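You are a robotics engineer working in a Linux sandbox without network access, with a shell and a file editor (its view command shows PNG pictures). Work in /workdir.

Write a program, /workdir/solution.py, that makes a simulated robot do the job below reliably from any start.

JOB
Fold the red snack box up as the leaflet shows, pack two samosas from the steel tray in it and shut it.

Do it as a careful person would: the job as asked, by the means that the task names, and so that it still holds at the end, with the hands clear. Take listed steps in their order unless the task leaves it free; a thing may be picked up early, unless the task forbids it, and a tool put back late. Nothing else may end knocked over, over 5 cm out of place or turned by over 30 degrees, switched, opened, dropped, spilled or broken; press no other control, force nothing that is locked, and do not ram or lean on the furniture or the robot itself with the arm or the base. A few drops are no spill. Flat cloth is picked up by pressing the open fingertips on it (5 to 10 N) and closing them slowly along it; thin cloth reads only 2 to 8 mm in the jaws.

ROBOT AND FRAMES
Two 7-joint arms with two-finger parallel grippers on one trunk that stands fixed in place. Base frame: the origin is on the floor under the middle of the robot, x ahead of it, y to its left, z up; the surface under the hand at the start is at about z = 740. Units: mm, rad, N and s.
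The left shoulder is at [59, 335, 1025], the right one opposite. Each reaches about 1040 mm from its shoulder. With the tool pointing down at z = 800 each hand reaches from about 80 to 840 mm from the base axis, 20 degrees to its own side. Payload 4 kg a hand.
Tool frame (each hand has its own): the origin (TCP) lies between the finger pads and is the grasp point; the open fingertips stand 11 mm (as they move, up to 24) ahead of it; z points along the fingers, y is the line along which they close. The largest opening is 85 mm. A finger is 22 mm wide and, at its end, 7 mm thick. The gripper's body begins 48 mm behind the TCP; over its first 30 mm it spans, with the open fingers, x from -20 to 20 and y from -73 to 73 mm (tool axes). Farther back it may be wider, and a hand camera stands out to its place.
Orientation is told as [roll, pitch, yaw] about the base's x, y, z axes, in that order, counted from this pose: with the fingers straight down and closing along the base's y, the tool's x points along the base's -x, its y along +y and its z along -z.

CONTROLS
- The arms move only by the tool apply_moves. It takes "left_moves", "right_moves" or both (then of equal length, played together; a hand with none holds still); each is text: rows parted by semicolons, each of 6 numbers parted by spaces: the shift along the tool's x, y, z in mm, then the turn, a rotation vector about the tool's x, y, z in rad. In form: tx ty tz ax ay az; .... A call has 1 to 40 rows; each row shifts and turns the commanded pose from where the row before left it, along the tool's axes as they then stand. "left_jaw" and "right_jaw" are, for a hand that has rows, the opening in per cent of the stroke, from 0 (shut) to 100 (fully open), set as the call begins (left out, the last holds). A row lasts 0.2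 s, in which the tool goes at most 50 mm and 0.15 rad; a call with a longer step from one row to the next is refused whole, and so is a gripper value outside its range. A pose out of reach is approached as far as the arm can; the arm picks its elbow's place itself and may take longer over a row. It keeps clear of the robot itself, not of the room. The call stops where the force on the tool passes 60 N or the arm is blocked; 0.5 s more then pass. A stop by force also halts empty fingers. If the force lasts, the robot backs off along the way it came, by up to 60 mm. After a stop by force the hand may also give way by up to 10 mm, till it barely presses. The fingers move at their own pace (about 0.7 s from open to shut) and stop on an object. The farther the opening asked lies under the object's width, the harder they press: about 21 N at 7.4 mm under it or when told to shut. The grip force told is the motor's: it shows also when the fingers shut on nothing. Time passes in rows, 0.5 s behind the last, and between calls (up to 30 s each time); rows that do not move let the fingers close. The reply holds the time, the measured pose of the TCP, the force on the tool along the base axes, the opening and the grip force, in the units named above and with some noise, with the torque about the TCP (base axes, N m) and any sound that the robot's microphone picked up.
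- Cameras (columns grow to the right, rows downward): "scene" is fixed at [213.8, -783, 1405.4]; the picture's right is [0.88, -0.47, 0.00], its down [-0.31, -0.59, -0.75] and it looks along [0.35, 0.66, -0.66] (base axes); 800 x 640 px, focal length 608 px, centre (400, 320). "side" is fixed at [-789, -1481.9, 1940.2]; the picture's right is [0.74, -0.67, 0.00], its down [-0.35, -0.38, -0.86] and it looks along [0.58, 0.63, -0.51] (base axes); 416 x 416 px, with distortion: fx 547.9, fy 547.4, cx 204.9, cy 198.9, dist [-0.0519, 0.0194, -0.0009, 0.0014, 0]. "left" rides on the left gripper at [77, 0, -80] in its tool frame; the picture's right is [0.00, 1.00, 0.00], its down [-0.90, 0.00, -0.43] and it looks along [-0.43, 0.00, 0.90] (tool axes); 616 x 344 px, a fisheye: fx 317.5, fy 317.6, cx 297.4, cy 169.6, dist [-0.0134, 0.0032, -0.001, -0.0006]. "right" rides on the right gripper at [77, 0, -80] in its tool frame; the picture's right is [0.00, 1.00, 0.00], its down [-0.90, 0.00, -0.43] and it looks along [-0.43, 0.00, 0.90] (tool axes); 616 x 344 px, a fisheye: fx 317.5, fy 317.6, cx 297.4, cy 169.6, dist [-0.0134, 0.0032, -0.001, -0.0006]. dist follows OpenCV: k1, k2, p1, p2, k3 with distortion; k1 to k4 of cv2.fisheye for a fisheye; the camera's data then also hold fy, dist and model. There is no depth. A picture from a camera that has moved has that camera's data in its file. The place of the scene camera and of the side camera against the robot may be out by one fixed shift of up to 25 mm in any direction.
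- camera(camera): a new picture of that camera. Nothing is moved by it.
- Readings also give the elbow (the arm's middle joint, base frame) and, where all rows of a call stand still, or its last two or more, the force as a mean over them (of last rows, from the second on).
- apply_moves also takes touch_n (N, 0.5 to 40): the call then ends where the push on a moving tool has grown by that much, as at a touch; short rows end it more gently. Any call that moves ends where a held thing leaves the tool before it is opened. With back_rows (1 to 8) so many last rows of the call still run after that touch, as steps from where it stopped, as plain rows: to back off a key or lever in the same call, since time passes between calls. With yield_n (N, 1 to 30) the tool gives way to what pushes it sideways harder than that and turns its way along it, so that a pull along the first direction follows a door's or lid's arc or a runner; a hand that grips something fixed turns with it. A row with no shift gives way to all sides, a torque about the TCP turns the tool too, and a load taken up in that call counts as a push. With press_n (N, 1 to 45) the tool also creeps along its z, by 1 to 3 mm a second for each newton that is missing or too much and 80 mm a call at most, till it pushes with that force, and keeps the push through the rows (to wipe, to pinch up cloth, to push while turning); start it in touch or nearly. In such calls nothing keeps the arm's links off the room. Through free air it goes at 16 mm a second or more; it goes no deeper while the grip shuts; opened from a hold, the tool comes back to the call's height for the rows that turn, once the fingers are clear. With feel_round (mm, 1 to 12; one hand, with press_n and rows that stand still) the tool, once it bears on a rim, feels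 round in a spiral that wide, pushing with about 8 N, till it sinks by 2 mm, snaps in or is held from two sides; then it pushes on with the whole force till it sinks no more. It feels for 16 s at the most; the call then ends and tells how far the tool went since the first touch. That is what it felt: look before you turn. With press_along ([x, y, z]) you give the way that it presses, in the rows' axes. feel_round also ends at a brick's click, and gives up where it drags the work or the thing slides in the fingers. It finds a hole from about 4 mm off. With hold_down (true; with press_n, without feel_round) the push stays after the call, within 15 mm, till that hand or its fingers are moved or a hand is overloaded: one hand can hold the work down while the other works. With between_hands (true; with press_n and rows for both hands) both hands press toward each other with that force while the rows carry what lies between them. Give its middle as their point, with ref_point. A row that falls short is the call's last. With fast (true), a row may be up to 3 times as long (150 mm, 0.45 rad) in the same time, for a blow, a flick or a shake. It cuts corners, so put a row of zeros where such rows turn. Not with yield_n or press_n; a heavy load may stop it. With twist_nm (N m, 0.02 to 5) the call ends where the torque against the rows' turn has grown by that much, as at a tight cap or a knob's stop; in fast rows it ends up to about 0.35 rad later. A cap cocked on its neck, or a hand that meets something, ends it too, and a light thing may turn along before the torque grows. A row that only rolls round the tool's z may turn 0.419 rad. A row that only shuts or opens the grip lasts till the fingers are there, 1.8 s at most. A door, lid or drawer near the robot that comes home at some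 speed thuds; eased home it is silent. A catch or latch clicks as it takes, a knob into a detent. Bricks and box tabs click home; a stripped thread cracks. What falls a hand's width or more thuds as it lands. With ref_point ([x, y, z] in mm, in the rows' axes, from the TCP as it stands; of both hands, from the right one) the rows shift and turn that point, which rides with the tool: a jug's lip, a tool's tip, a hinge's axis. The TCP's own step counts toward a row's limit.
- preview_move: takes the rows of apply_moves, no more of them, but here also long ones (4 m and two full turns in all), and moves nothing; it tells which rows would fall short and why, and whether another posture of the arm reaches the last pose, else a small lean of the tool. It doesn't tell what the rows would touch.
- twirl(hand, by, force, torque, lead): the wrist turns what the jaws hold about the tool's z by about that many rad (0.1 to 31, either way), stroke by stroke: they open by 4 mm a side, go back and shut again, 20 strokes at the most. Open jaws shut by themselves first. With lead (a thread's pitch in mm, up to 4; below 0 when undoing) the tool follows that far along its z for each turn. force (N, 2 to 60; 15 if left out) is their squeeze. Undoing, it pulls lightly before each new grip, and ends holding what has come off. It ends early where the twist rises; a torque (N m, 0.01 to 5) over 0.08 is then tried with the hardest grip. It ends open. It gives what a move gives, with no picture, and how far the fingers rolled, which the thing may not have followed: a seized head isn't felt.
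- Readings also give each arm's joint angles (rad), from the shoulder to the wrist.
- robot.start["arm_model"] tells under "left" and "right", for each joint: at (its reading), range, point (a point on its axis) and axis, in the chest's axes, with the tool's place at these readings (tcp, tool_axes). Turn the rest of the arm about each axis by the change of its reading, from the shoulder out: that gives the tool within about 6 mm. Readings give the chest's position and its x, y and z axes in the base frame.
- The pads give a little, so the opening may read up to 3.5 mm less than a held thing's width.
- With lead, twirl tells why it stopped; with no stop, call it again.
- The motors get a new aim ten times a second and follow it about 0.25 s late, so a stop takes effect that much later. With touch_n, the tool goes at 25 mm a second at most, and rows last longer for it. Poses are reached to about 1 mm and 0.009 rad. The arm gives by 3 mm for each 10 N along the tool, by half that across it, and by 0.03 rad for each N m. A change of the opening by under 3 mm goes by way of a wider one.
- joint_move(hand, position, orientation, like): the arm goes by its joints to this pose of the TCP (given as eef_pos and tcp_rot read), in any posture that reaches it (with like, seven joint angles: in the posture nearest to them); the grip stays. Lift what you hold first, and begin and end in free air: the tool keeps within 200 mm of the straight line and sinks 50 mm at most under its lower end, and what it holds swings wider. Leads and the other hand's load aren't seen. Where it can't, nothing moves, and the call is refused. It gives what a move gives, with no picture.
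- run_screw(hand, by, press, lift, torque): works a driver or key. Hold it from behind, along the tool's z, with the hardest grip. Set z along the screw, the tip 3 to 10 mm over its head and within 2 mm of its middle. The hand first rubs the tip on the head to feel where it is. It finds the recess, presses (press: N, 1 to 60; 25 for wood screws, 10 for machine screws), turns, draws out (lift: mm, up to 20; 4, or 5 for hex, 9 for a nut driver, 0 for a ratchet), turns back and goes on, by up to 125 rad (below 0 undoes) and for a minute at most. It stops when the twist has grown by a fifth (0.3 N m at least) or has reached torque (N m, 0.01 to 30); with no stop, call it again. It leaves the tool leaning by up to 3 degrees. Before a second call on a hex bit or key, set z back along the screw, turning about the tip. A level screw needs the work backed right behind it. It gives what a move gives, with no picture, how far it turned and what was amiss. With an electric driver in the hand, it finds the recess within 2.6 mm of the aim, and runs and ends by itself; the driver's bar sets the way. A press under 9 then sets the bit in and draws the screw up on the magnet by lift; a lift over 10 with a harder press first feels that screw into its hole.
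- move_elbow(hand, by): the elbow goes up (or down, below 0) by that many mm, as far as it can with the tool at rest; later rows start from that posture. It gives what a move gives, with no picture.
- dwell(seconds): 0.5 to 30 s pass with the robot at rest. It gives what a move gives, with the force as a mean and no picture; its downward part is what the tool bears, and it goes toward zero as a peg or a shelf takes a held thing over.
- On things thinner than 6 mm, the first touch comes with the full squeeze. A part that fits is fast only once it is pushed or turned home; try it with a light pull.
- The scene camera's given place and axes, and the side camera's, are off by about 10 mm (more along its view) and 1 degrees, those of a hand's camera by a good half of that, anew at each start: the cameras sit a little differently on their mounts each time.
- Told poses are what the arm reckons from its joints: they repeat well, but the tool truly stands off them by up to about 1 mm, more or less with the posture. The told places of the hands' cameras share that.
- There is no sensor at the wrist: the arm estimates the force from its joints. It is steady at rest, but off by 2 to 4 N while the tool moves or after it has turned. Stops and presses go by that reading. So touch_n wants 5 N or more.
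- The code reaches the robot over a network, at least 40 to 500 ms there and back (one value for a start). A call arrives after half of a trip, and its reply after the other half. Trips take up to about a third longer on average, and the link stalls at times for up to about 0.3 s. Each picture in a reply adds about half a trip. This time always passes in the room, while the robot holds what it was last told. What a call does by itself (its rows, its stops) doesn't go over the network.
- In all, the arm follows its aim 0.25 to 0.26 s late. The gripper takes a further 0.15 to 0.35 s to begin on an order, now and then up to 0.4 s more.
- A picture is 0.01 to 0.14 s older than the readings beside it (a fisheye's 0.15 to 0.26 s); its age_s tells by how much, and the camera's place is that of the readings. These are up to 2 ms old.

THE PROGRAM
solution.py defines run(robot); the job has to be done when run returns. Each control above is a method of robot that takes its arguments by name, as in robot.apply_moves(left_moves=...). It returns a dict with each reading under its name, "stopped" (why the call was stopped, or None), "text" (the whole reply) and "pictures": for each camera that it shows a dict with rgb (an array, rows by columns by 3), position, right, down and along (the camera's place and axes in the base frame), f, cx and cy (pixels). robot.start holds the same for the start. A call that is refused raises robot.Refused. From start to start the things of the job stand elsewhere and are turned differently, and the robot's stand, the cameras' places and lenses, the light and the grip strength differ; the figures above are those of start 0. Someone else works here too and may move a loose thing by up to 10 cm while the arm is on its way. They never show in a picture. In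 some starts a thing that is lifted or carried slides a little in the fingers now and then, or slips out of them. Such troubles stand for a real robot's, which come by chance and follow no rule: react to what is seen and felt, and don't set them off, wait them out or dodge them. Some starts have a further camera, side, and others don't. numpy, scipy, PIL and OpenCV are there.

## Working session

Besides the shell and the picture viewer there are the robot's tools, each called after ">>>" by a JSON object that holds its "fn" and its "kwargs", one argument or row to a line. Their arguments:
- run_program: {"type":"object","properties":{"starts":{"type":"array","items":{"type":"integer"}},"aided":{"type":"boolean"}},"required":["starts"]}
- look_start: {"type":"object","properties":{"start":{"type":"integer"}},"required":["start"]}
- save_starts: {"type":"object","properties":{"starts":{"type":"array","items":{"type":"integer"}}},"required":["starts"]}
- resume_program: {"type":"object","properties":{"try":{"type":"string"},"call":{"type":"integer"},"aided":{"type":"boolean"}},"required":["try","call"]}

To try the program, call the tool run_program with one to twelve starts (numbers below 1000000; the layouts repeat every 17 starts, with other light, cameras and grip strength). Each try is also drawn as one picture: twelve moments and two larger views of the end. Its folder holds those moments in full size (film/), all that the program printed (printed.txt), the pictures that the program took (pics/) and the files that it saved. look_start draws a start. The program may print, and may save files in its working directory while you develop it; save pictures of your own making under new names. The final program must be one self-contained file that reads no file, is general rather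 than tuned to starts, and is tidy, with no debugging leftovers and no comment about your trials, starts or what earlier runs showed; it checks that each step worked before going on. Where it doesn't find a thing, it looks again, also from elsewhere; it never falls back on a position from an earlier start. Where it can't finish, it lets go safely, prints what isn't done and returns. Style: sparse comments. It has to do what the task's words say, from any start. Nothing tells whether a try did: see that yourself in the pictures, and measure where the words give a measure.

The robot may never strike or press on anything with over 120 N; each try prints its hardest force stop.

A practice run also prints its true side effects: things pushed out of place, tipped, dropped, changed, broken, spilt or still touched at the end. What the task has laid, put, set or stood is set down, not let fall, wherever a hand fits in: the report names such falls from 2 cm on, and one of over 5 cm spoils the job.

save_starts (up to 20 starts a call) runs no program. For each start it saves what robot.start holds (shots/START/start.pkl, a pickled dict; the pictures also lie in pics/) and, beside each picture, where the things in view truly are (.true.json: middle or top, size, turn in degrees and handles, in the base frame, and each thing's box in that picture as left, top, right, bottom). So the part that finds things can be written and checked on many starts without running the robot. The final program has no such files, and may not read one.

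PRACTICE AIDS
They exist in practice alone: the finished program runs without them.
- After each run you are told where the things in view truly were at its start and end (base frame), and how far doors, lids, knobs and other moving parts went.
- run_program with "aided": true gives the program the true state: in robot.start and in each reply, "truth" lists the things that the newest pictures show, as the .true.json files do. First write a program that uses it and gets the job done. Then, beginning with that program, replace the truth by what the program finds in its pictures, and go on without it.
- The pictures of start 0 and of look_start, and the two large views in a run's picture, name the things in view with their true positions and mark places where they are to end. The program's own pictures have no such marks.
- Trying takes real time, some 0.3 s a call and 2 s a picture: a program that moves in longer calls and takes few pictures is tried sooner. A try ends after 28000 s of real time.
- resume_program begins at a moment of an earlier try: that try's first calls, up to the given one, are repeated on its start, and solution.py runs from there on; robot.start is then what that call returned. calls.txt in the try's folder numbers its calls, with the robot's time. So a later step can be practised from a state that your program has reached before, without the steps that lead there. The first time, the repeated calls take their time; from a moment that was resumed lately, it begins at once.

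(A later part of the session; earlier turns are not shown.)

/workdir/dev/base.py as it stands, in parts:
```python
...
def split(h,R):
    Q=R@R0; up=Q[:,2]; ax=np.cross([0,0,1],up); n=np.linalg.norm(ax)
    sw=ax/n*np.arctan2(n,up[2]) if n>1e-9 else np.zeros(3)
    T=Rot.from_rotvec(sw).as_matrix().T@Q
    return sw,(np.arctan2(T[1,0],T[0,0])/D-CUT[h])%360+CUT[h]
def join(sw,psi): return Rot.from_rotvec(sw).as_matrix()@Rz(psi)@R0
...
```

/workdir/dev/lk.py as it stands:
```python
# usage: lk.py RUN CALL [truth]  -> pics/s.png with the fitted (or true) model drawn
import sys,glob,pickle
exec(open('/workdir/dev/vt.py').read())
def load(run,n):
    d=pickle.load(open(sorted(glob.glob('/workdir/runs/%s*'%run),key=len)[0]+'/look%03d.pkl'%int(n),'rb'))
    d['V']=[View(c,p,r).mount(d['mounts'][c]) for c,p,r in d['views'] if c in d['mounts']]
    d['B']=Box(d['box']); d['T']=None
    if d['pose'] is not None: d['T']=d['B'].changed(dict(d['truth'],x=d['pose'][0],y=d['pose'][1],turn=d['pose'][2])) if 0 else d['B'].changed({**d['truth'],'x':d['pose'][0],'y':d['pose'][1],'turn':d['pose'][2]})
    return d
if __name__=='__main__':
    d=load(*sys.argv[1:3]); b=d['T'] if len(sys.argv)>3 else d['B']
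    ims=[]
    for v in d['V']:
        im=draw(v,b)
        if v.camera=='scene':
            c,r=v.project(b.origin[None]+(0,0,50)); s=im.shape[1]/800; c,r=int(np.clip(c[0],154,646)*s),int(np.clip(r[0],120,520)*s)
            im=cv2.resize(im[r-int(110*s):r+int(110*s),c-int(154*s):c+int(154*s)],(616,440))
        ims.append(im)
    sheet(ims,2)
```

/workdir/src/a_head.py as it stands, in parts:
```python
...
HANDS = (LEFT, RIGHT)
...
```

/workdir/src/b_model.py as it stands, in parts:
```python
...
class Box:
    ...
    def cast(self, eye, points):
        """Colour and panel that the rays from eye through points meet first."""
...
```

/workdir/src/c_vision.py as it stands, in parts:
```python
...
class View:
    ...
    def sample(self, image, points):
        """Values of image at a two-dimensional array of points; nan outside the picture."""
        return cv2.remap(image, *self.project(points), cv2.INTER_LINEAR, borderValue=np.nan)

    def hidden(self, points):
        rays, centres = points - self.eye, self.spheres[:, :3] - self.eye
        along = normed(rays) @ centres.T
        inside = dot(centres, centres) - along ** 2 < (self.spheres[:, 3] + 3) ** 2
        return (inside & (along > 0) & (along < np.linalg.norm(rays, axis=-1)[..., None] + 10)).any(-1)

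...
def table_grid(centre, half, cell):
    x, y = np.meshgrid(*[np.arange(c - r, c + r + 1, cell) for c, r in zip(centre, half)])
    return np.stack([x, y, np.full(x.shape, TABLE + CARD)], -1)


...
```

View /workdir/pics/s.png

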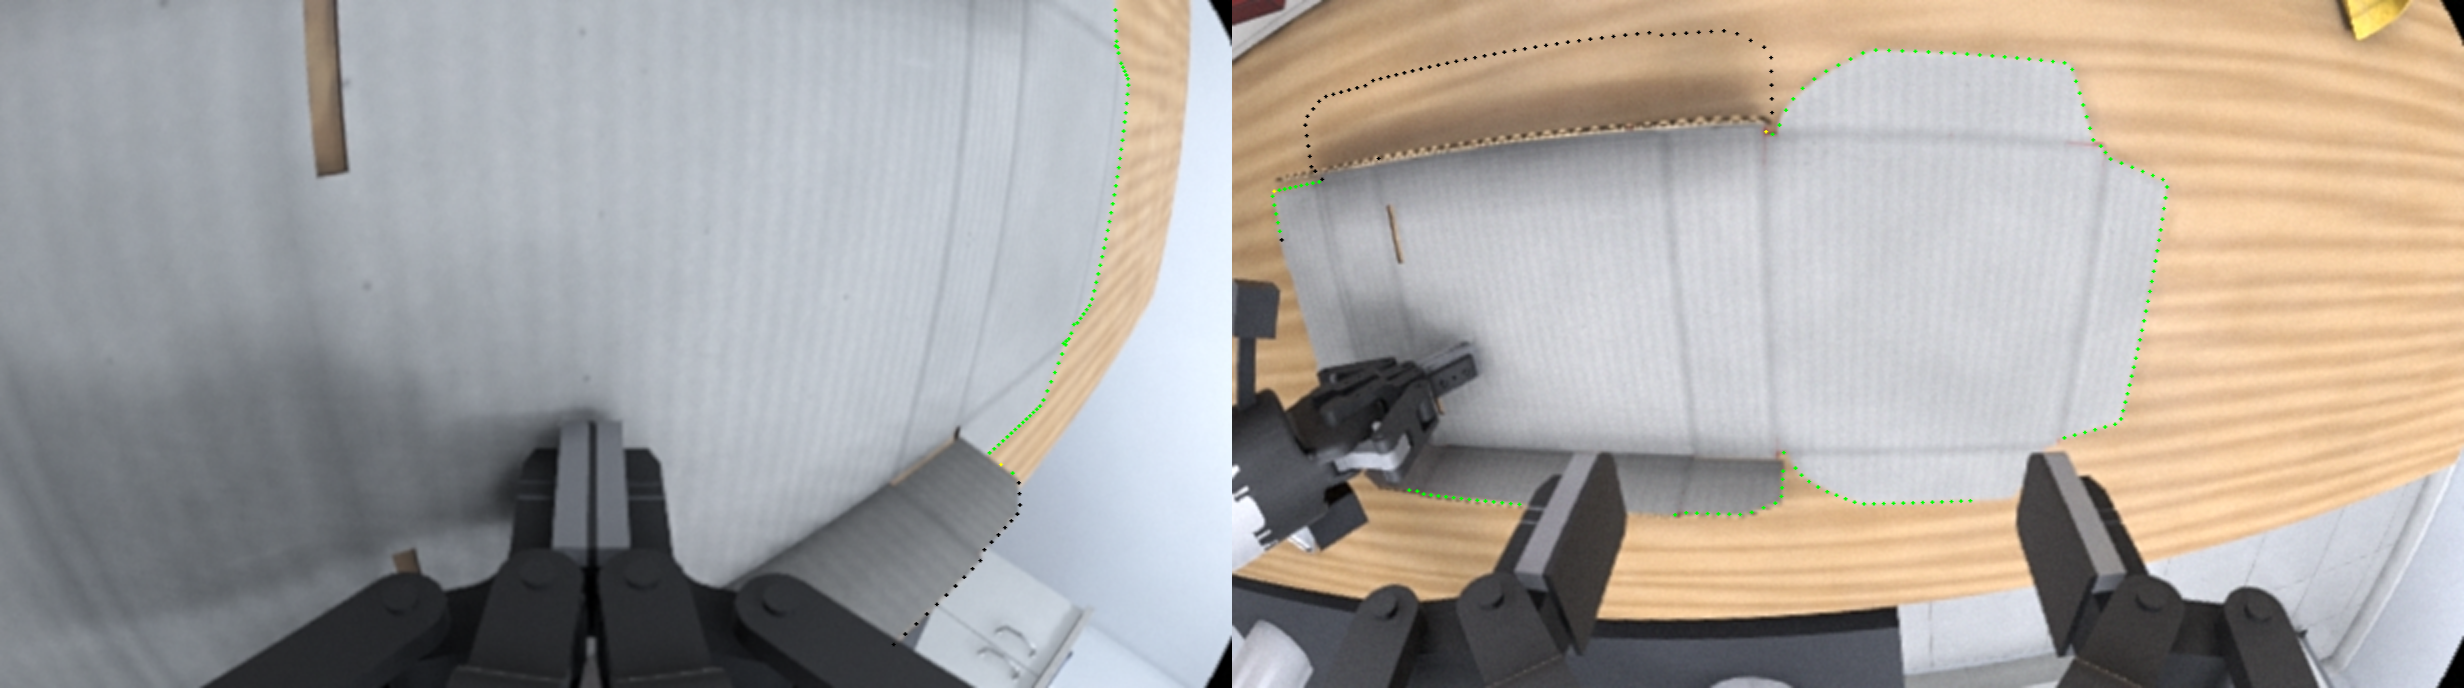

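```bash
cd /workdir && cut -c1-230 runs/058_start13/log.txt | awk '/STEP 7/,0' | head -100
```

```text
STEP 7 call 161 lock the front wall t=343
  #162 lock_front:787 l[  0. 150. 120.] F[ 0. -1. -1.] o85  box[0.  1.3 0. ] 
  #163 lock_front:788 l[ -0. 119.  57.] F[-1.  1. -1.] o85  box[0.  1.3 0. ] 
  #164 lock_front:789 l[ 0. 65. 61.] F[-1.  2. -0.] o85 Sf=78 Eff=88 F=86 Sn=80 Efn=89 box[0.  1.3 0. ] 
  #165 lock_front:795 l[ 1. 83. 50.] F[-2. 11. -1.] o58 Eff=84 F=69 T=25 I=62 Efn=85 box[ 0.1  0.9 -0.1] 
  #166 lock_front:795 l[ 1. 81. 45.] F[-1. 12. -1.] o55 T=26 I=71 box[ 0.3  0.7 -0.1] 
  #167 lock_front:795 l[ 1. 77. 43.] F[-1.  6.  4.] o52 Sf=79 Eff=92 F=76 T=11 I=90 Efn=86 box[ 0.3  0.5 -0.1] 
  #168 lock_front:795 l[ 1. 78. 39.] F[1. 3. 2.] o49 Sf=83 Eff=90 T=12 I=97 Sn=83 Efn=87 box[ 0.3  0.3 -0.1] 
  #169 lock_front:795 l[ 1. 78. 37.] F[-1.  2.  8.] o47 Sf=85 Eff=89 I=102 Sn=85 box[ 0.3  0.3 -0.1] 
  #170 lock_front:795 l[ 1. 78. 35.] F[-1. -0. 13.] o45 Sf=87 Eff=88 F=77 T=11 I=107 Sn=87 box[ 0.3  0.5 -0.1] 
  #171 lock_front:795 l[ 1. 78. 33.] F[ 0. -3. 15.] o44 Sf=88 F=78 T=9 I=112 Sn=88 box[ 0.3  0.5 -0.1] 
  #172 lock_front:795 l[ 1. 77. 29.] F[-1. -9. 13.] o42 Sf=90 F=80 T=8 I=117 Sn=90 box[ 0.3  0.5 -0.1] 
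  #173 lock_front:795 l[ 1. 77. 29.] F[ -1. -12.  12.] o42  box[ 0.3  0.7 -0.1] 
  #174 lock_front:796 l[ 1. 78. 26.] F[  1. -12.  11.] o40 Sf=90 F=84 T=5 I=125 Sn=90 box[ 0.3  0.9 -0.3] 
  #175 let_go:637 r[  1. -49.  78.] F[ 1.  1. -2.] o0 Sf=89 Eff=90 B=-1 F=91 T=54 Sn=89 Efn=90 box[0.7 0.3 0. ] tilt1 
  #176 lock_front:800 r[-76.  85.  69.] F[ 0.  0. -2.] o0 T=58 I=122 box[0.9 0.4 0. ] tilt1 
  #177 lock_front:801 r[-75.  85.  53.] F[-4. -2. 31.] o0 T=59 I=121 box[1.1 0.6 0. ] tilt1 
  #178 lock_front:803 l[ 1. 87. 17.] F[ 1. -3.  1.] o14 Sf=88 F=89 T=72 I=100 Sn=88 box[1.1 0.8 0. ] tilt1 
  #179 lock_front:803 l[ 1. 88. 17.] F[1. 1. 1.] o9 F=90 T=71 I=109 box[ 1.3  0.6 -0.4] tilt1 
  #180 lock_front:803 l[ 1. 88. 17.] F[ 2. -1.  1.] o13 T=83 I=96 box[ 1.5  0.8 -0.4] tilt1 heard: click, click 
  #181 lock_front:806 r[-86.  62. 107.] F[0. 2. 0.] o0 B=-0 box[ 1.5  0.6 -0.4] 
  #182 home:613 r[  50. -169.  195.] F[ 1.  0. -1.] o0  box[ 1.5  0.6 -0.4] 
  #183 straighten:597 r[  50. -170.  195.] F[ 2. -1. -3.] o0  box[ 1.5  0.6 -0.4] joint_move
  #184 lock_front:808 l[ 1. 88. 19.] F[ 1. -2.  1.] o40  box[ 1.5  0.6 -0.4] 
  #185 home:613 l[ 51. 160. 197.] F[ 2. -2. -0.] o40  box[ 1.5  0.6 -0.4] 
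  #186 look:649 l[ 51. 160. 197.] F[ 2. -3.  0.] o40  box[ 1.5  0.6 -0.4] 
LOOK #188 * err[-1.  -1.7  0.2] Sf=88 Sn=90 Eff=90 Efn=90 Ebf=91(88) Ebn=93 F=89 T=94(83) I=91(96) sup 0.94/418
STEP 8 call 188 raise the back wall t=398
  #189 fold_back:830 l[-1. 89. 92.] F[ 2. -1.  2.] o40  box[ 0.8  1.8 -0.2] 
  #190 fold_back:831 r[  -1. -384.   83.] F[-0.  1.  1.] o0  box[ 0.8  1.7 -0.2] 
  #191 look:649 r[  -1. -384.   83.] F[-0.  1.  2.] o0  box[ 0.8  1.7 -0.2] 
LOOK #193  err[-0.1 -1.9 -0.1] Sf=89 Sn=90 Eff=90 Efn=90 Ebf=91(88) Ebn=95(92) F=90 T=85 I=95 sup 0.87/235
  #194 fold_back:833 l[ 0. 88. 24.] F[ 3. -1. -0.] o40  box[0.  2.  0.1] 
  #195 fold_back:834 l[ 0. 88. 22.] F[ 2. -2. -0.] o10 I=98 box[-0.5 -0.  -0. ] 
  #196 fold_back:835 l[ 0. 91. 23.] F[ 0. -1.  1.] o10 B=-2 Lid=-1 box[-1.3  1.3 -0.2] tilt8 
  #197 fold_back:836 r[   0. -343.   13.] F[-0.  0.  2.] o0  box[-1.3  1.1 -0.1] tilt8 
  #198 fold_back:837 l[ 0. 88. 23.] F[ 2. -2. -0.] o10 Lid=5 box[-1.   0.3 -0.3] 
  #199 fold_back:838 l[ 0. 88. 24.] F[ 2. -3. -0.] o34 Lid=4 T=81 box[-0.8  1.4 -0.2] tilt1 
  #200 fold_back:839 l[-0. 88. 94.] F[ 2. -3. -1.] o34  box[-0.9  1.6 -0.2] tilt1 
  #201 hold:624 l[ -1. -13.  66.] F[-1. -1.  0.] o0 B=4 box[-0.8  2.8 -0.2] tilt1 
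  #202 hold:625 l[  0. -11.  15.] F[ 1. -1.  1.] o0  box[-0.9  4.2 -0.2] tilt1 
  #203 hold:626 l[  1. -12.   4.] F[-1.  1.  0.] o0 B=5 Lid=4 box[-0.9  4.6 -0.2] 
  #204 hold:632 l[  1. -12.   2.] F[-3.  3. 36.] o0  box[-0.7  4.4 -0.2] 
  #205 fold_back:845 r[   1. -182.  189.] F[-2. -1.  1.] o0 B=56 Lid=14 Tk=1 box[-0.7  4.4 -0.2] 
  #206 fold_back:846 r[   1. -182.  189.] F[-1.  0.  1.] o0  box[-0.7  4.4 -0.2] 
  #207 fold_back:847 r[   3. -161.   47.] F[ -3. -16.  53.] o0 B=-0 Lid=74 Tk=-112 box[-0.7  4.6 -0.2] 
  #208 fold_back:848 r[   6. -142.   52.] F[-1. -2.  6.] o0 Lid=76 Tk=-99 box[ 2.5 31.8 -0.2] stopped in row 7 (left hand): the force on the tool passed its limit at 60 N (the readings are from after the stop); the commanded pose 
RETREAT <run_path>.Blocked: stopped in row 7 (left hand): the force on the tool passed its limit at 60 N (the readings are from after the stop); the commanded pose is now the measured one
  #209 retreat:1241 r[   6. -143.   53.] F[ 0. -1.  5.] o20 Tk=-98 box[ 2.5 31.8 -0.2] 
  #210 retreat:1242 r[   6. -166.   94.] F[ 0. -1.  1.] o20 B=20 Lid=50 Tk=-48 box[ 2.5 31.8 -0.2] 
  #211 home:613 r[  51. -168.  316.] F[ 0.  1. -1.] o20 B=4 Lid=29 box[ 2.8 31.4 -0. ] 
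  #212 let_go:637 l[ 8. -8. 93.] F[-1.  2. -1.] o0  box[ 5.7 29.  -0.2] 
  #213 home:613 l[ 50. 160. 196.] F[ 1.  0. -2.] o0 Tk=-46 box[ 5.7 29.1 -0.2] 
  #214 look:649 l[ 50. 160. 196.] F[ 1.  0. -2.] o0  box[ 5.7 29.1 -0.2] 
LOOK #216 * err[ 0.2 -1.4 -0.1] Sf=90 Sn=89 Eff=90 Efn=90 Ebf=91(88) Ebn=95(91) F=89 T=85(80) I=95(98) B=3 Lid=34(29) Tk=0(-46) sup 0.82/305
RETRY 8
  #217 hold:624 l[ -2. -11.  65.] F[ 0.  2. -2.] o0  box[-0.2  1.3  0.1] 
  #218 hold:625 l[  1. -13.  15.] F[-1.  0.  1.] o0  box[-0.2  1.3  0.1] 
  #219 hold:626 l[  1. -13.   5.] F[ 1. -1.  2.] o0  box[-0.2  1.3  0.1] 
  #220 hold:632 l[  2. -12.   2.] F[ 1.  1. 36.] o2  box[-0.2  1.1  0.1] 
  #221 fold_back:843 r[  -1. -342.   12.] F[-1.  1.  2.] o0  box[-0.2  0.7 -0. ] 
  #222 fold_back:845 r[   1. -184.  188.] F[-1. -0. -2.] o0 B=26 Lid=57 box[-0.   0.8 -0. ] 
  #223 fold_back:846 r[   1. -184.  188.] F[ 2. -0.  0.] o0  box[0.  0.6 0.1] 
  #224 fold_back:847 r[   1. -156.   29.] F[-0. -2.  5.] o0 B=0 Lid=84 Tk=-140 box[-0.   1.   0.1] 
  #225 fold_back:848 r[  2. -97.  58.] F[ -3. -14.  12.] o0 B=64 Lid=77 box[-0.   1.2  0.1] 
  #226 fold_back:849 r[  2. -97.  59.] F[ -2. -11.  15.] o0 Lid=76 box[0.5 1.6 0.3] 
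  #227 fold_back:850 r[   2. -269.   44.] F[-1. -1.  2.] o0 B=30 Lid=41 Tk=-70 box[0.5 1.6 0.3] 
  #228 fold_back:851 r[  51. -280.  321.] F[-0. -1. -3.] o0  box[0.5 1.6 0.3] 
  #229 home:613 r[  51. -171.  316.] F[ 2. -1. -1.] o0  box[0.5 1.6 0.3] 
  #230 look:649 r[  51. -171.  316.] F[ 2. -0. -2.] o0  box[0.5 1.6 0.3] 
LOOK #232 * err[ 0.4 -0.9 -0.2] Sf=90 Sn=89 Eff=90 Efn=90 Ebf=90 Ebn=95(91) F=90 T=85(80) I=95(99) B=29 Lid=42 Tk=0(-70) sup 0.76/137
RETRY 8
  #233 fold_back:843 r[  -1. -344.   12.] F[-1. -1. -0.] o0  box[-0.3  0.7  0. ] 
  #234 fold_back:845 r[   1. -181.  188.] F[0. 0. 1.] o0 B=36 Lid=49 Tk=-68 box[-0.3  0.7  0. ] 
  #235 fold_back:846 r[   1. -182.  188.] F[-0. -1.  0.] o0 Tk=-68 box[-0.3  0.7  0. ] 
  #236 fold_back:847 r[   3. -161.   45.] F[ -1. -15.  50.] o0 B=-0 Lid=78 Tk=-116 box[-0.3  0.9  0.2] 
  #237 fold_back:848 r[   3. -152.   48.] F[-2. -1.  2.] o0 B=4 Lid=80 Tk=-116 box[ 1.  11.8  0. ] stopped in row 5 (left hand): the force on the tool passed its limit at 60 N (the readings are from after the stop); the commanded 
RETREAT <run_path>.Blocked: stopped in row 5 (left hand): the force on the tool passed its limit at 60 N (the readings are from after the stop); the commanded pose is now the measured one
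  #238 retreat:1241 r[   4. -152.   49.] F[-1.  0.  2.] o20 B=4 Lid=80 box[ 1.2 11.8  0. ] 
  #239 retreat:1242 r[   3. -179.   91.] F[-0.  1.  0.] o20 B=22 Lid=50 Tk=-55 box[ 1.2 11.8  0. ] 
  #240 home:613 r[  51. -170.  316.] F[-0. -0.  0.] o20 B=8 Lid=35 box[ 1.4 11.4  0.3] 
  #241 let_go:637 l[  6. -12.  92.] F[ 0.  0. -1.] o0  box[ 3.6  8.9 -0.1] 
  #242 home:613 l[ 51. 161. 196.] F[ 3. -3.  0.] o0  box[ 3.6  9.  -0.1] 
  #243 look:649 l[ 51. 160. 195.] F[ 3. -3. -0.] o0  box[ 3.6  9.  -0.1] 
LOOK #245 * err[ 0.1 -1.3  0. ] Sf=90 Sn=89 Eff=90 Efn=90 Ebf=91(88) Ebn=95(91) F=89 T=85(80) I=95(99) B=8 Lid=37 Tk=0(-55) sup 0.76/323
RETREAT <run_path>.Failed: could not raise the back wall
  #246 retreat:1241 l[ 47. 153. 196.] F[ 3. -3.  0.] o20  box[-0.2  1.3 -0. ] 
  #247 retreat:1242 l[ 47. 153. 246.] F[ 3. -2. -0.] o20  box[-0.2  1.3 -0. ] 
  #248 home:613 l[ 50. 160. 196.] F[ 3. -2.  0.] o20  box[-0.2  1.3 -0. ] 
  #249 retreat:1241 r[  47. -178.  318.] F[-0.  2. -1.] o40  box[-0.2  1.3 -0. ] 
  #250 retreat:1242 r[  47. -179.  368.] F[ 4.  1. -3.] o40  box[-0.2  1.3 -0. ] 
  #251 home:613 r[  49. -170.  198.] F[ 3.  1. -0.] o40  box[-0.3  1.3 -0.1] 
END 251 {'Ebf': 87.8, 'Sf': 88.7, 'Wf': 0.0, 'Eff': 89.6, 'B': 8.6, 'Lid': 34.6, 'F': 89.5, 'T': 80.3, 'I': 98.7, 'Tk': -55.3, 'Wn': 0.1, 'Ebn': 91.2, 'Sn': 88.7, 'Efn': 89.6}
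```

```bash
cd /workdir && grep -v '^  #' runs/058_start10/log.txt | cut -c1-200 | awk '/STEP 6/,0'; cut -c1-200 runs/058_start10/log.txt | awk '/STEP 15/,0' | head -32
```

```text
STEP 6 call 169 roll the front wall t=355
LOOK #173  err[ 1.6 -0.5  0.4] Sf=76 Sn=80 Eff=80 Efn=76 Ebf=90 Ebn=93(90) sup 0.82/173
LOOK #186 * err[-0.2 -0.7  0.7] Sf=82 Sn=82 Eff=80 Efn=76(81) Ebf=90 Ebn=93(90) F=50 T=27(40) I=35(24) sup 0.81/189
STEP 7 call 186 lock the front wall t=396
LOOK #219 * err[-2.1 -2.9  0.4] Sf=80 Sn=82(89) Eff=79 Efn=79(81) Ebf=91(89) Ebn=92 F=48(51) T=45(55) I=56(41) sup 0.87/402
RETRY 7
LOOK #248 * err[-2.6 -1.4  0.5] Sf=89 Sn=89 Eff=90 Efn=90 Ebf=90 Ebn=91 F=88 T=93 I=91(86) sup 0.91/455
STEP 8 call 248 raise the back wall t=531
LOOK #253  err[-1.5 -0.7  0.1] Sf=89 Sn=90 Eff=90 Efn=90 Ebf=90 Ebn=92 F=89 T=85(93) I=95(86) sup 0.88/236
LOOK #275 * err[-2.   0.1  0.4] Sf=89 Sn=89 Eff=90 Efn=90 Ebf=91 Ebn=92 F=90 T=85(91) I=95(88) B=38 Lid=33 sup 0.79/155
STEP 9 call 275 bend the far wing t=586
LOOK #283  err[-2.3  0.6  0.6] Sf=90 Sn=90 Eff=90 Efn=90 Ebf=90 Ebn=91 F=90 T=85(91) I=95(88) B=36 Lid=34 sup 0.78/148
LOOK #295 * err[-2.6  0.8  0.1] Sf=90 Sn=90 Eff=90 Efn=90 Ebf=90 Ebn=91 F=90 T=85(91) I=95(88) B=36 Lid=34 Wf=68 sup 0.73/124
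STEP 10 call 295 bend the near wing t=627
LOOK #298  err[-2.5  0.7  0.1] Sf=89 Sn=90 Eff=90 Efn=90 Ebf=89 Ebn=90 F=90 T=85(91) I=95(88) B=36 Lid=34 Wf=69 sup 0.76/128
LOOK #311 * err[-2.2  0.8  0.2] Sf=90 Sn=90 Eff=90 Efn=90 Ebf=89 Ebn=90 F=90 T=85(91) I=95(88) B=36 Lid=33 Wf=69 Wn=66 sup 0.92/132
STEP 11 call 311 crease the near wing t=660
LOOK #322 * err[-2.2  1.3  0.4] Sf=90 Sn=90 Eff=90 Efn=90 Ebf=89 Ebn=91 F=90 T=85(91) I=95(88) B=36 Lid=33 Wf=69 Wn=94 sup 0.89/120
STEP 12 call 322 crease the far wing t=682
LOOK #333 * err[-2.9  0.7  0.4] Sf=90 Sn=90 Eff=90 Efn=90 Ebf=89 Ebn=91 F=90 T=85(91) I=95(88) B=37 Lid=33 Wf=100 Wn=94 sup 0.74/147
STEP 13 call 333 bend the flap t=704
LOOK #341  err[-1.7 -0.1  0.2] Sf=89 Sn=89 Eff=90 Efn=90 Ebf=90 Ebn=90 F=90 T=85(91) I=95(88) B=37 Lid=32 Wf=101 Wn=95 sup 0.88/189
LOOK #355 * err[-0.6 -0.4  0.5] Sf=89 Sn=90 Eff=90 Efn=90 Ebf=90 Ebn=89 F=89 T=85(91) I=95(88) B=31 Lid=34(28) Wf=97(100) Wn=95 Tk=23(53) sup 0.73/336
RETRY 13
LOOK #362  err[-1.9 -0.1  0.4] Sf=90 Sn=89 Eff=90 Efn=90 Ebf=90 Ebn=89 F=90 T=85(91) I=95(88) B=30 Lid=34(28) Wf=95(100) Wn=95 Tk=24(53) sup 0.72/166
LOOK #376 * err[-1.  -0.   0.1] Sf=89 Sn=90 Eff=90 Efn=90 Ebf=91 Ebn=89 F=89 T=85(91) I=95(88) B=19(16) Lid=27 Wf=98 Wn=99(95) Tk=55 sup 0.82/372
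STEP 14 call 376 pack two samosas t=782
SAMOSAS #379 [] true [(array([441.3, 194.1, 753. ]), 27.0, 0), (array([522.9, 252.3, 753. ]), 107.0, 0)]
SAMOSAS #382 [(array([518.9, 253.7]), np.int64(110)), (array([438.9, 196.2]), np.int64(30))] true [(array([441.3, 194.1, 753. ]), 27.0, 0), (array([522.9, 252.3, 753. ]), 107.0, 0)]
SAMOSAS #385 [(array([519.9, 250.7]), np.int64(110)), (array([440.9, 196.7]), np.int64(25))] true [(array([441.3, 194.1, 753. ]), 27.0, 0), (array([522.9, 252.3, 753. ]), 107.0, 0)]
SAMOSAS #397 [(array([ 496.8, -155.2]), np.int64(90))] true [(array([ 499.4, -155.7,  752. ]), 90.0, 0), (array([441.3, 194.1, 753. ]), 27.0, 0)]
SAMOSAS #400 [(array([438.9, 196.2]), np.int64(30)), (array([ 498.9, -156.3]), np.int64(90))] true [(array([ 499.4, -155.7,  752. ]), 90.0, 0), (array([441.3, 194.1, 753. ]), 27.0, 0)]
SAMOSAS #403 [(array([440.9, 195.2]), np.int64(30))] true [(array([ 499.4, -155.7,  752. ]), 90.0, 0), (array([441.3, 194.1, 753. ]), 27.0, 0)]
SAMOSAS #415 [(array([ 420.3, -143.2]), np.int64(30)), (array([ 496.8, -155.2]), np.int64(90))] true [(array([ 499.4, -155.7,  752. ]), 90.0, 0), (array([ 420.6, -144.3,  752. ]), 30.0, 0)]
LOOK #419  err[-1.3 -0.3  0.2] Sf=89 Sn=89 Eff=90 Efn=90 Ebf=91 Ebn=89 F=89 T=85(91) I=95(88) B=19(16) Lid=27(29) Wf=99 Wn=99(95) Tk=55 sup 0.83/381
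STEP 15 call 419 shut the lid t=847
LOOK #427 * err[-1.5 -2.4  0.2] Sf=89 Sn=89 Eff=90 Efn=90 Ebf=91 Ebn=89 F=89 T=85(91) I=95(89) B=19(3) Lid=27(19) Wf=99 Wn=99(95) Tk=55(65) sup 0.32/75
RETREAT <run_path>.Blocked: the box is not to be seen
LOOK #436 * err[-1.4 -0.1  0.1] Sf=89 Sn=89 Eff=90 Efn=90 Ebf=91 Ebn=88 F=89 T=85(91) I=95(89) B=5 Lid=16(19) Wf=98 Wn=99(95) Tk=65 sup 0.89/409
RETRY 15
LOOK #445 * err[-1.4 -1.  -0. ] Sf=89 Sn=89 Eff=90 Efn=90 Ebf=91 Ebn=88 F=89 T=85(91) I=95(89) B=5(1) Lid=16(6) Wf=98 Wn=99(95) Tk=65 sup 0.32/76
RETREAT <run_path>.Blocked: the box is not to be seen
LOOK #454 * err[-2.8 -0.8  0.5] Sf=89 Sn=89 Eff=90 Efn=90 Ebf=90 Ebn=89 F=89 T=85(91) I=95(89) Lid=5 Wf=99 Wn=99(95) Tk=63 sup 0.86/419
RETRY 15
RETREAT <run_path>.Blocked: stopped in row 26 (right hand): the force on the tool passed its limit at 60 N (the readings are from after the stop); the commanded pose is now the measured one
LOOK #465 * err[-2.3 -0.8  0.4] Sf=89 Sn=89 Eff=90 Efn=90 Ebf=90 Ebn=90 F=89 T=85(90) I=95(89) Lid=1 Wf=99 Wn=99(95) Tk=62 sup 0.86/431
RETREAT <run_path>.Failed: could not shut the lid
END 471 {'B': 0.0, 'Ebf': 88.6, 'Efn': 89.6, 'Ebn': 89.1, 'Sf': 89.4, 'Lid': 3.7, 'Sn': 89.4, 'Wf': 100.0, 'Wn': 94.7, 'F': 89.4, 'T': 90.1, 'Eff': 89.6, 'Tk': 64.1, 'I': 89.0}
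STEP 15 call 419 shut the lid t=847
  #420 shut_lid:944 l[-0. 98. 25.] F[ 2.  1. -0.] o0  box[ 1.3  0.3 -0.2] 
  #421 shut_lid:945 r[  -1. -243.   58.] F[-2.  2.  0.] o0 B=2 Lid=19 Tk=65 box[ 1.6  2.3 -0.2] 
  #422 shut_lid:946 r[  0. -14.  98.] F[-2. -0. -0.] o0  box[ 1.6  2.3 -0.2] 
  #423 shut_lid:948 l[ -1. 138.  35.] F[ 1. -0. -0.] o0  box[ 1.6  2.3 -0.2] 
  #424 shut_lid:949 l[ -1. 146. 179.] F[ 1.  0. -1.] o33  box[ 1.6  2.3 -0.2] 
  #425 look:649 l[ -1. 146. 179.] F[ 1.  1. -0.] o33  box[ 1.6  2.3 -0.2] 
LOOK #427 * err[-1.5 -2.4  0.2] Sf=89 Sn=89 Eff=90 Efn=90 Ebf=91 Ebn=89 F=89 T=85(91) I=95(89) B=19(3) Lid=27(19) Wf=99 Wn=99(95) Tk=55(65) sup 0.32/75
RETREAT <run_path>.Blocked: the box is not to be seen
  #428 retreat:1241 l[ -1. 148. 181.] F[2. 1. 0.] o53  box[ 1.6  2.3 -0.2] 
  #429 retreat:1242 l[ -0. 174. 224.] F[ 0.  1. -1.] o53  box[ 1.6  2.3 -0.2] 
  #430 home:613 l[ 50. 159. 199.] F[-0.  1. -1.] o53  box[ 1.6  2.3 -0.2] 
  #431 retreat:1241 r[  1. -15.  98.] F[-2.  1.  0.] o20  box[ 1.6  2.3 -0.2] 
  #432 retreat:1242 r[  1. -43. 139.] F[-1.  1. -0.] o20  box[ 1.6  2.3 -0.2] 
  #433 home:613 r[  50. -171.  316.] F[-2. -0. -1.] o20  box[ 1.6  2.3 -0.2] 
  #434 look:649 r[  50. -171.  316.] F[-2. -0. -0.] o20  box[ 1.6  2.3 -0.2] 
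LOOK #436 * err[-1.4 -0.1  0.1] Sf=89 Sn=89 Eff=90 Efn=90 Ebf=91 Ebn=88 F=89 T=85(91) I=95(89) B=5 Lid=16(19) Wf=98 Wn=99(95) Tk=65 sup 0.89/409
RETRY 15
  #437 shut_lid:944 l[-1. 99. 25.] F[2. 1. 1.] o0  box[ 1.4  0.2 -0.1] 
  #438 shut_lid:945 r[   0. -256.    9.] F[-3. -1. 17.] o0 B=-0 Lid=-0 box[ 1.4  0.2 -0.1] 
  #439 shut_lid:946 r[ -0. -22. 100.] F[-3.  1. -0.] o0 B=1 Lid=6 box[1.4 1.  0. ] 
  #440 shut_lid:946 r[  0. -14.  91.] F[-2.  0. -1.] o0  box[1.4 1.  0. ] 
  #441 shut_lid:948 l[ -1. 139.  36.] F[ 1. -0. -0.] o0  box[1.4 1.  0. ] 
  #442 shut_lid:949 l[  0. 147. 180.] F[-0.  2.  1.] o33  box[1.4 1.  0. ] 
  #443 look:649 l[ -0. 147. 179.] F[-0.  2.  0.] o33  box[1.4 1.  0. ] 
LOOK #445 * err[-1.4 -1.  -0. ] Sf=89 Sn=89 Eff=90 Efn=90 Ebf=91 Ebn=88 F=89 T=85(91) I=95(89) B=5(1) Lid=16(6) Wf=98 Wn=99(95) Tk=65 sup 0.32/76
RETREAT <run_path>.Blocked: the box is not to be seen
  #446 retreat:1241 l[  0. 148. 182.] F[ 1.  0. -0.] o53  box[1.4 1.  0. ] 
  #447 retreat:1242 l[ -0. 175. 224.] F[ 1.  1. -0.] o53  box[1.4 1.  0. ] 
  #448 home:613 l[ 50. 160. 199.] F[ 1.  0. -1.] o53  box[1.4 1.  0. ] 
  #449 retreat:1241 r[  0. -15.  91.] F[-2.  1. -0.] o20  box[1.4 1.  0. ] 
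  #450 retreat:1242 r[  1. -44. 132.] F[-1.  1. -1.] o20  box[1.4 1.  0. ] 
```

```bash
cd /workdir && cut -c1-200 runs/058_start9/log.txt | awk '/STEP 8/,0' | tail -32; grep PLACE runs/058_start*/log.txt
```

```text
  #211 fold_back:838 l[ 1. 89. 24.] F[-0. -3.  0.] o34 T=86 Lid=4 box[1.6 1.9 0.3] tilt1 
  #212 fold_back:839 l[ 0. 89. 95.] F[-1. -2.  1.] o34  box[1.5 2.7 0.3] tilt1 
  #213 hold:624 l[  1. -11.  66.] F[ 2. -1.  1.] o0 B=4 box[1.5 3.4 0.2] tilt1 
  #214 hold:625 l[ -0. -12.  16.] F[-2. -0.  0.] o0  box[1.5 3.8 0.4] tilt1 
  #215 hold:626 l[ -0. -12.   4.] F[0. 1. 1.] o0 B=5 Lid=4 box[1.  4.1 0.1] 
  #216 hold:632 l[  1. -14.   3.] F[-4.  5. 36.] o0  box[2.3 3.  0.2] 
  #217 fold_back:845 r[   1. -183.  192.] F[ 2. -1.  0.] o0 B=41 Lid=33 Tk=2 box[2.3 2.8 0.2] 
  #218 fold_back:846 r[   1. -183.  190.] F[ 1.  0. -1.] o0 B=42 Lid=31 box[2.5 2.8 0.4] 
  #219 fold_back:847 r[   1. -154.   30.] F[ 3. -0. -0.] o0 B=21 Lid=53 box[2.5 2.8 0.4] 
  #220 fold_back:848 r[  1. -94.  59.] F[-1. -3.  4.] o0 B=79 box[2.7 2.9 0.4] 
  #221 fold_back:849 r[  2. -94.  59.] F[-1. -2.  5.] o0  box[2.9 2.9 0.4] 
  #222 fold_back:850 r[   0. -269.   44.] F[ 4. -0. -0.] o0 B=37 Lid=32 box[2.9 2.9 0.4] 
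  #223 fold_back:851 r[  51. -282.  321.] F[ 0.  1. -0.] o0 Tk=-0 box[2.9 2.9 0.4] 
  #224 home:613 r[  52. -171.  317.] F[1. 2. 1.] o0  box[3.2 2.7 0.2] 
  #225 look:649 r[  52. -171.  317.] F[1. 1. 0.] o0  box[3.2 2.7 0.2] 
LOOK #227 * err[-0.3  0.6 -0.1] Sf=90 Sn=90 Eff=90 Efn=90 Ebf=90 Ebn=90 F=90 T=85 I=95 B=35(37) Lid=35 sup 0.80/151
STEP 9 call 227 bend the far wing t=481
  #228 let_go:637 l[ -2. -18.  65.] F[-0.  0.  0.] o0  box[-0.1 -0.3  0.3] 
  #229 hold:624 l[ -1. -55.  64.] F[-1. -0.  0.] o0  box[-0.1 -0.3  0.3] 
  #230 hold:625 l[  1. -54.  16.] F[ 1. -0.  1.] o0  box[-0.1 -0.3  0.3] 
  #231 hold:626 l[  1. -55.   4.] F[-1.  1. -0.] o0  box[ 0.1 -0.6  0.3] 
  #232 hold:632 l[  2. -56.   3.] F[-7.  6. 42.] o0  box[ 1.  -1.6  0.3] 
  #233 look:649 l[  2. -56.   3.] F[-7.  6. 42.] o0  box[ 1.  -1.8  0.4] 
LOOK #235  err[-0.1  1.1 -0.4] Sf=90 Sn=90 Eff=90 Efn=90 Ebf=90 Ebn=89 F=90 T=85 I=95 B=34(37) Lid=35(32) sup 0.83/147
  #236 roll_wing:873 r[ 115. -232.  303.] F[ 1. -0. -0.] o50  box[ 0.6 -1.2  0.5] right hand out of reach, approached as far as the arm can: row 4 (row 4: joint 6 at its end (1 is at the shoulder); sh
RETREAT <run_path>.Blocked: out of reach
  #237 retreat:1241 r[ 116. -234.  307.] F[-0.  0. -0.] o70  box[ 0.6 -1.4  0.5] 
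  #238 retreat:1242 r[ 117. -236.  311.] F[ 1. -0. -2.] o70  box[ 0.6 -1.6  0.4] right hand out of reach, approached as far as the arm can: row 1 (row 1: joint 6 at its end (1 is at the shoulder); sho
RETREAT <run_path>.Blocked: out of reach
  #239 retreat:1241 r[ 118. -237.  316.] F[ 1.  0. -1.] o85  box[ 0.9 -2.   0.5] 
  #240 retreat:1242 r[ 117. -238.  319.] F[ 0. -0. -1.] o85  box[ 0.9 -2.   0.5] right hand out of reach, approached as far as the arm can: row 1 (row 1: joint 6 at its end (1 is at the shoulder); sho
END 240 {'Sn': 89.1, 'Ebn': 90.4, 'Efn': 89.6, 'B': 37.0, 'F': 89.4, 'T': 86.0, 'Wn': 0.0, 'I': 93.1, 'Lid': 32.0, 'Sf': 89.1, 'Ebf': 88.7, 'Eff': 89.6, 'Wf': 0.0, 'Tk': -0.3}
runs/058_start1/log.txt:PLACE [ 423.4 -138.5   34. ] [-36 -38] [ 439.  -134.3   -4. ] [12.  37.6]
runs/058_start1/log.txt:PLACE [ 439.4 -136.1   -4.2] [0 0] [ 439.4 -136.1   -4.2] [37.6 37.6]
runs/058_start10/log.txt:PLACE [ 535.8 -154.8  -38.1] [-24  32] [ 472.7 -129.1   -6.1] [ 5.6 30.4]
runs/058_start10/log.txt:PLACE [ 518.5 -145.7  -16.4] [-28  16] [ 468.8 -138.4   -0.4] [39.2 36.8]
runs/058_start10/log.txt:PLACE [ 490.6 -140.8   -5.3] [-24   8] [ 455.5 -140.     2.7] [34.4 36. ]
runs/058_start13/log.txt:PLACE [329.1 -46.1   2.1] [80 -6] [417.5 -47.6  -3.9] [12. 36.]
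runs/058_start13/log.txt:PLACE [410.4 -51.2  -4.7] [0 0] [410.4 -51.2  -4.7] [40.8 40.8]
runs/058_start5/log.txt:PLACE [ 408.4 -257.2  -14.9] [52  8] [ 448.5 -264.9   -6.9] [ 4. 60.]
runs/058_start5/log.txt:PLACE [ 447.7 -266.4   -7.7] [0 0] [ 447.7 -266.4   -7.7] [56. 56.]
runs/058_start8/log.txt:PLACE [ 479.9 -325.5  -12.5] [-24   6] [ 448.  -320.1   -6.5] [12.8 52.8]
runs/058_start8/log.txt:PLACE [ 453.  -319.4   -8.1] [0 0] [ 453.  -319.4   -8.1] [48. 48.]
runs/058_start9/log.txt:PLACE [ 590.5 -159.6   21.5] [-132  -22] [ 490.7 -178.1   -0.5] [49.6 24. ]
runs/058_start9/log.txt:PLACE [ 489.1 -175.5   -0.2] [ 8 -4] [ 502.7 -176.    -4.2] [20. 28.]
runs/058_start9/log.txt:PLACE [ 501.2 -175.6   -3.9] [0 0] [ 501.2 -175.6   -3.9] [28. 28.]
```

```bash
cd /workdir && cat dev/vt.py | head -70; cat > dev/t9.py <<'EOF'
exec(open('/workdir/dev/lk.py').read().split("if __name__")[0])
import os
for run in sorted(glob.glob('/workdir/runs/05[678]*')):
    f=sorted(glob.glob(run+'/look*.pkl'))[0]; d=load(os.path.basename(run),int(f[-7:-4]))
    area=table_grid(d['B'].origin[:2],(220,400),5); P=area.reshape(-1,3)
    own=(d['B'].cast(d['B'].origin+(0,0,1e5),P)[1]>=0).reshape(area.shape[:2]).astype(np.uint8)
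    ins=cv2.erode(own,np.ones((5,5),np.uint8))>0; ring=(cv2.dilate(own,np.ones((11,11),np.uint8))>0)&(cv2.dilate(own,np.ones((5,5),np.uint8))==0)
    for cam in HANDS:
        out=[]
        for m in (ins,ring):
            vals=[]
            for v in d['V']:
                if v.camera!=cam: continue
                a=np.stack([v.sample(k,area) for k in (v.warmth,v.redness,v.yellowness,v.picture['rgb'].mean(-1).astype(np.float32))],-1); ok=m&np.isfinite(a[...,0])&~v.hidden(area); vals.append(a[ok])
            a=np.vstack(vals); out.append('W%s R%.2f Y%.2f L%d'%(np.percentile(a[:,0],(10,50,90)).round(2),*np.median(a[:,1:],0)))
        print(os.path.basename(run),cam[0],' | '.join(out))
EOF
python3 dev/t9.py
```

```text
import sys,pickle,time,json,glob
src=''.join(open(f).read() for f in sorted(glob.glob('/workdir/src/[abc]_*.py')))
exec(src)
np.set_printoptions(precision=2,suppress=True,linewidth=200)
TN={'left side':('side',1),'right side':('side',-1),'left front ear':('ear',1,1),'right front ear':('ear',-1,1),'left back ear':('ear',1,-1),'right back ear':('ear',-1,-1),'front wall':'front','wall top':'top','inner wall':'inner','back wall':'back','lid':'lid','left lid wing':('wing',1),'right lid wing':('wing',-1),'lid flap':'flap'}
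def flat(x,y,t): return Box(np.r_[x,y,t,np.zeros(14)])
def draw(view,box,span=6,sc=2):
    im=cv2.resize(view.picture['rgb'][:,:,::-1],None,fx=sc,fy=sc,interpolation=cv2.INTER_CUBIC)
    P,A,own,off=view.edges(box,span); c,r=view.project(P)
    for x,y,o in zip(c,r,off):
        col=(0,0,0) if np.isnan(o) else (0,255,0) if abs(o)<1 else (0,255,255) if abs(o)<2 else (255,0,255)
        cv2.circle(im,(int((x+.5)*sc*16-8),int((y+.5)*sc*16-8)),20,col,-1,cv2.LINE_AA,4)
    return im
def sheet(ims,cols,name='s'):
    H=max(i.shape[0] for i in ims); W=max(i.shape[1] for i in ims)
    ims=[cv2.copyMakeBorder(i,0,H-i.shape[0],0,W-i.shape[1],0) for i in ims]
    while len(ims)%cols: ims.append(ims[0]*0)
    cv2.imwrite('/workdir/pics/%s.png'%name,np.vstack([np.hstack(ims[i:i+cols]) for i in range(0,len(ims),cols)]))
POSES=np.load('/workdir/dev/poses.npy')
Z={c:np.zeros(6) for c in ('left','right','scene','side')}
def edge_res(pairs,minn=6):
    acc={}
    for v,box in pairs:
        P,A,own,off=v.edges(box,4)
        for p,a,k,o in zip(P,A,own,off):
            if np.isnan(o): continue
            nm=NAMES[k]; R,t=box.frames[nm]; q=(p-t)@R; pn=PANELS[nm]; e=np.argmax(pn.out@q[:2]-pn.reach)
            n=R[:,:2]@pn.out[e]; c=n@normed(a)
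            if c>0.5: acc.setdefault((nm,int(e),'g' if q[2]>0 else 'r'),[]).append((o*np.linalg.norm(a)/c,*q[:2]))
    for k in sorted(acc,key=str):
        a=np.array(acc[k])
        if len(a)>=minn: print(k,len(a),'%.1f (%.1f)'%(np.median(a[:,0]),a[:,0].std()),a[:,1:].mean(0).round(),end=' | ')
    print()
056_start14 l W[0.1  0.11 0.12] R0.03 Y0.08 L152 | W[0.52 0.58 0.63] R0.21 Y0.36 L136
056_start14 r W[0.16 0.16 0.16] R0.05 Y0.11 L169 | W[0.57 0.62 0.68] R0.23 Y0.39 L150
057_start1 l W[0.01 0.01 0.01] R-0.00 Y0.01 L179 | W[-0.01  0.44  0.49] R0.17 Y0.26 L164
057_start1 r W[0.04 0.05 0.05] R0.02 Y0.03 L183 | W[0.17 0.48 0.54] R0.20 Y0.28 L166
057_start13 l W[0.05 0.06 0.06] R0.01 Y0.05 L158 | W[-0.03  0.48  0.54] R0.18 Y0.30 L135
057_start13 r W[0.06 0.07 0.07] R0.03 Y0.04 L181 | W[-0.    0.5   0.56] R0.20 Y0.30 L157
057_start9 l W[0.05 0.05 0.06] R0.00 Y0.05 L166 | W[0.47 0.52 0.56] R0.18 Y0.33 L153
057_start9 r W[0.02 0.03 0.03] R-0.01 Y0.04 L168 | W[0.44 0.48 0.53] R0.17 Y0.31 L154
058_start1 l W[0.01 0.01 0.01] R-0.00 Y0.01 L172 | W[-0.01  0.44  0.49] R0.17 Y0.26 L158
058_start1 r W[0.04 0.05 0.05] R0.02 Y0.03 L182 | W[0.11 0.48 0.54] R0.20 Y0.28 L166
058_start10 l W[-0.04 -0.04 -0.03] R-0.04 Y0.00 L172 | W[0.34 0.41 0.46] R0.14 Y0.27 L156
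058_start10 r W[0.07 0.07 0.08] R0.04 Y0.03 L181 | W[0.44 0.51 0.57] R0.21 Y0.30 L163
058_start13 l W[0.05 0.06 0.06] R0.01 Y0.05 L165 | W[-0.02  0.48  0.54] R0.18 Y0.30 L138
058_start13 r W[0.06 0.07 0.07] R0.03 Y0.04 L181 | W[-0.    0.5   0.56] R0.20 Y0.30 L157
058_start5 l W[-0.07 -0.07 -0.06] R-0.03 Y-0.04 L177 | W[0.32 0.36 0.41] R0.15 Y0.21 L155
058_start5 r W[-0.04 -0.03 -0.03] R-0.01 Y-0.02 L217 | W[0.34 0.39 0.45] R0.17 Y0.23 L198
058_start8 l W[-0.02 -0.01 -0.01] R-0.04 Y0.03 L146 | W[0.38 0.44 0.5 ] R0.14 Y0.30 L134
058_start8 r W[0.02 0.02 0.03] R-0.01 Y0.03 L152 | W[0.44 0.48 0.54] R0.17 Y0.31 L139
058_start9 l W[0.05 0.05 0.06] R0.00 Y0.05 L159 | W[0.47 0.52 0.56] R0.18 Y0.33 L147
058_start9 r W[0.02 0.03 0.03] R-0.01 Y0.04 L168 | W[0.44 0.48 0.53] R0.17 Y0.31 L154
```

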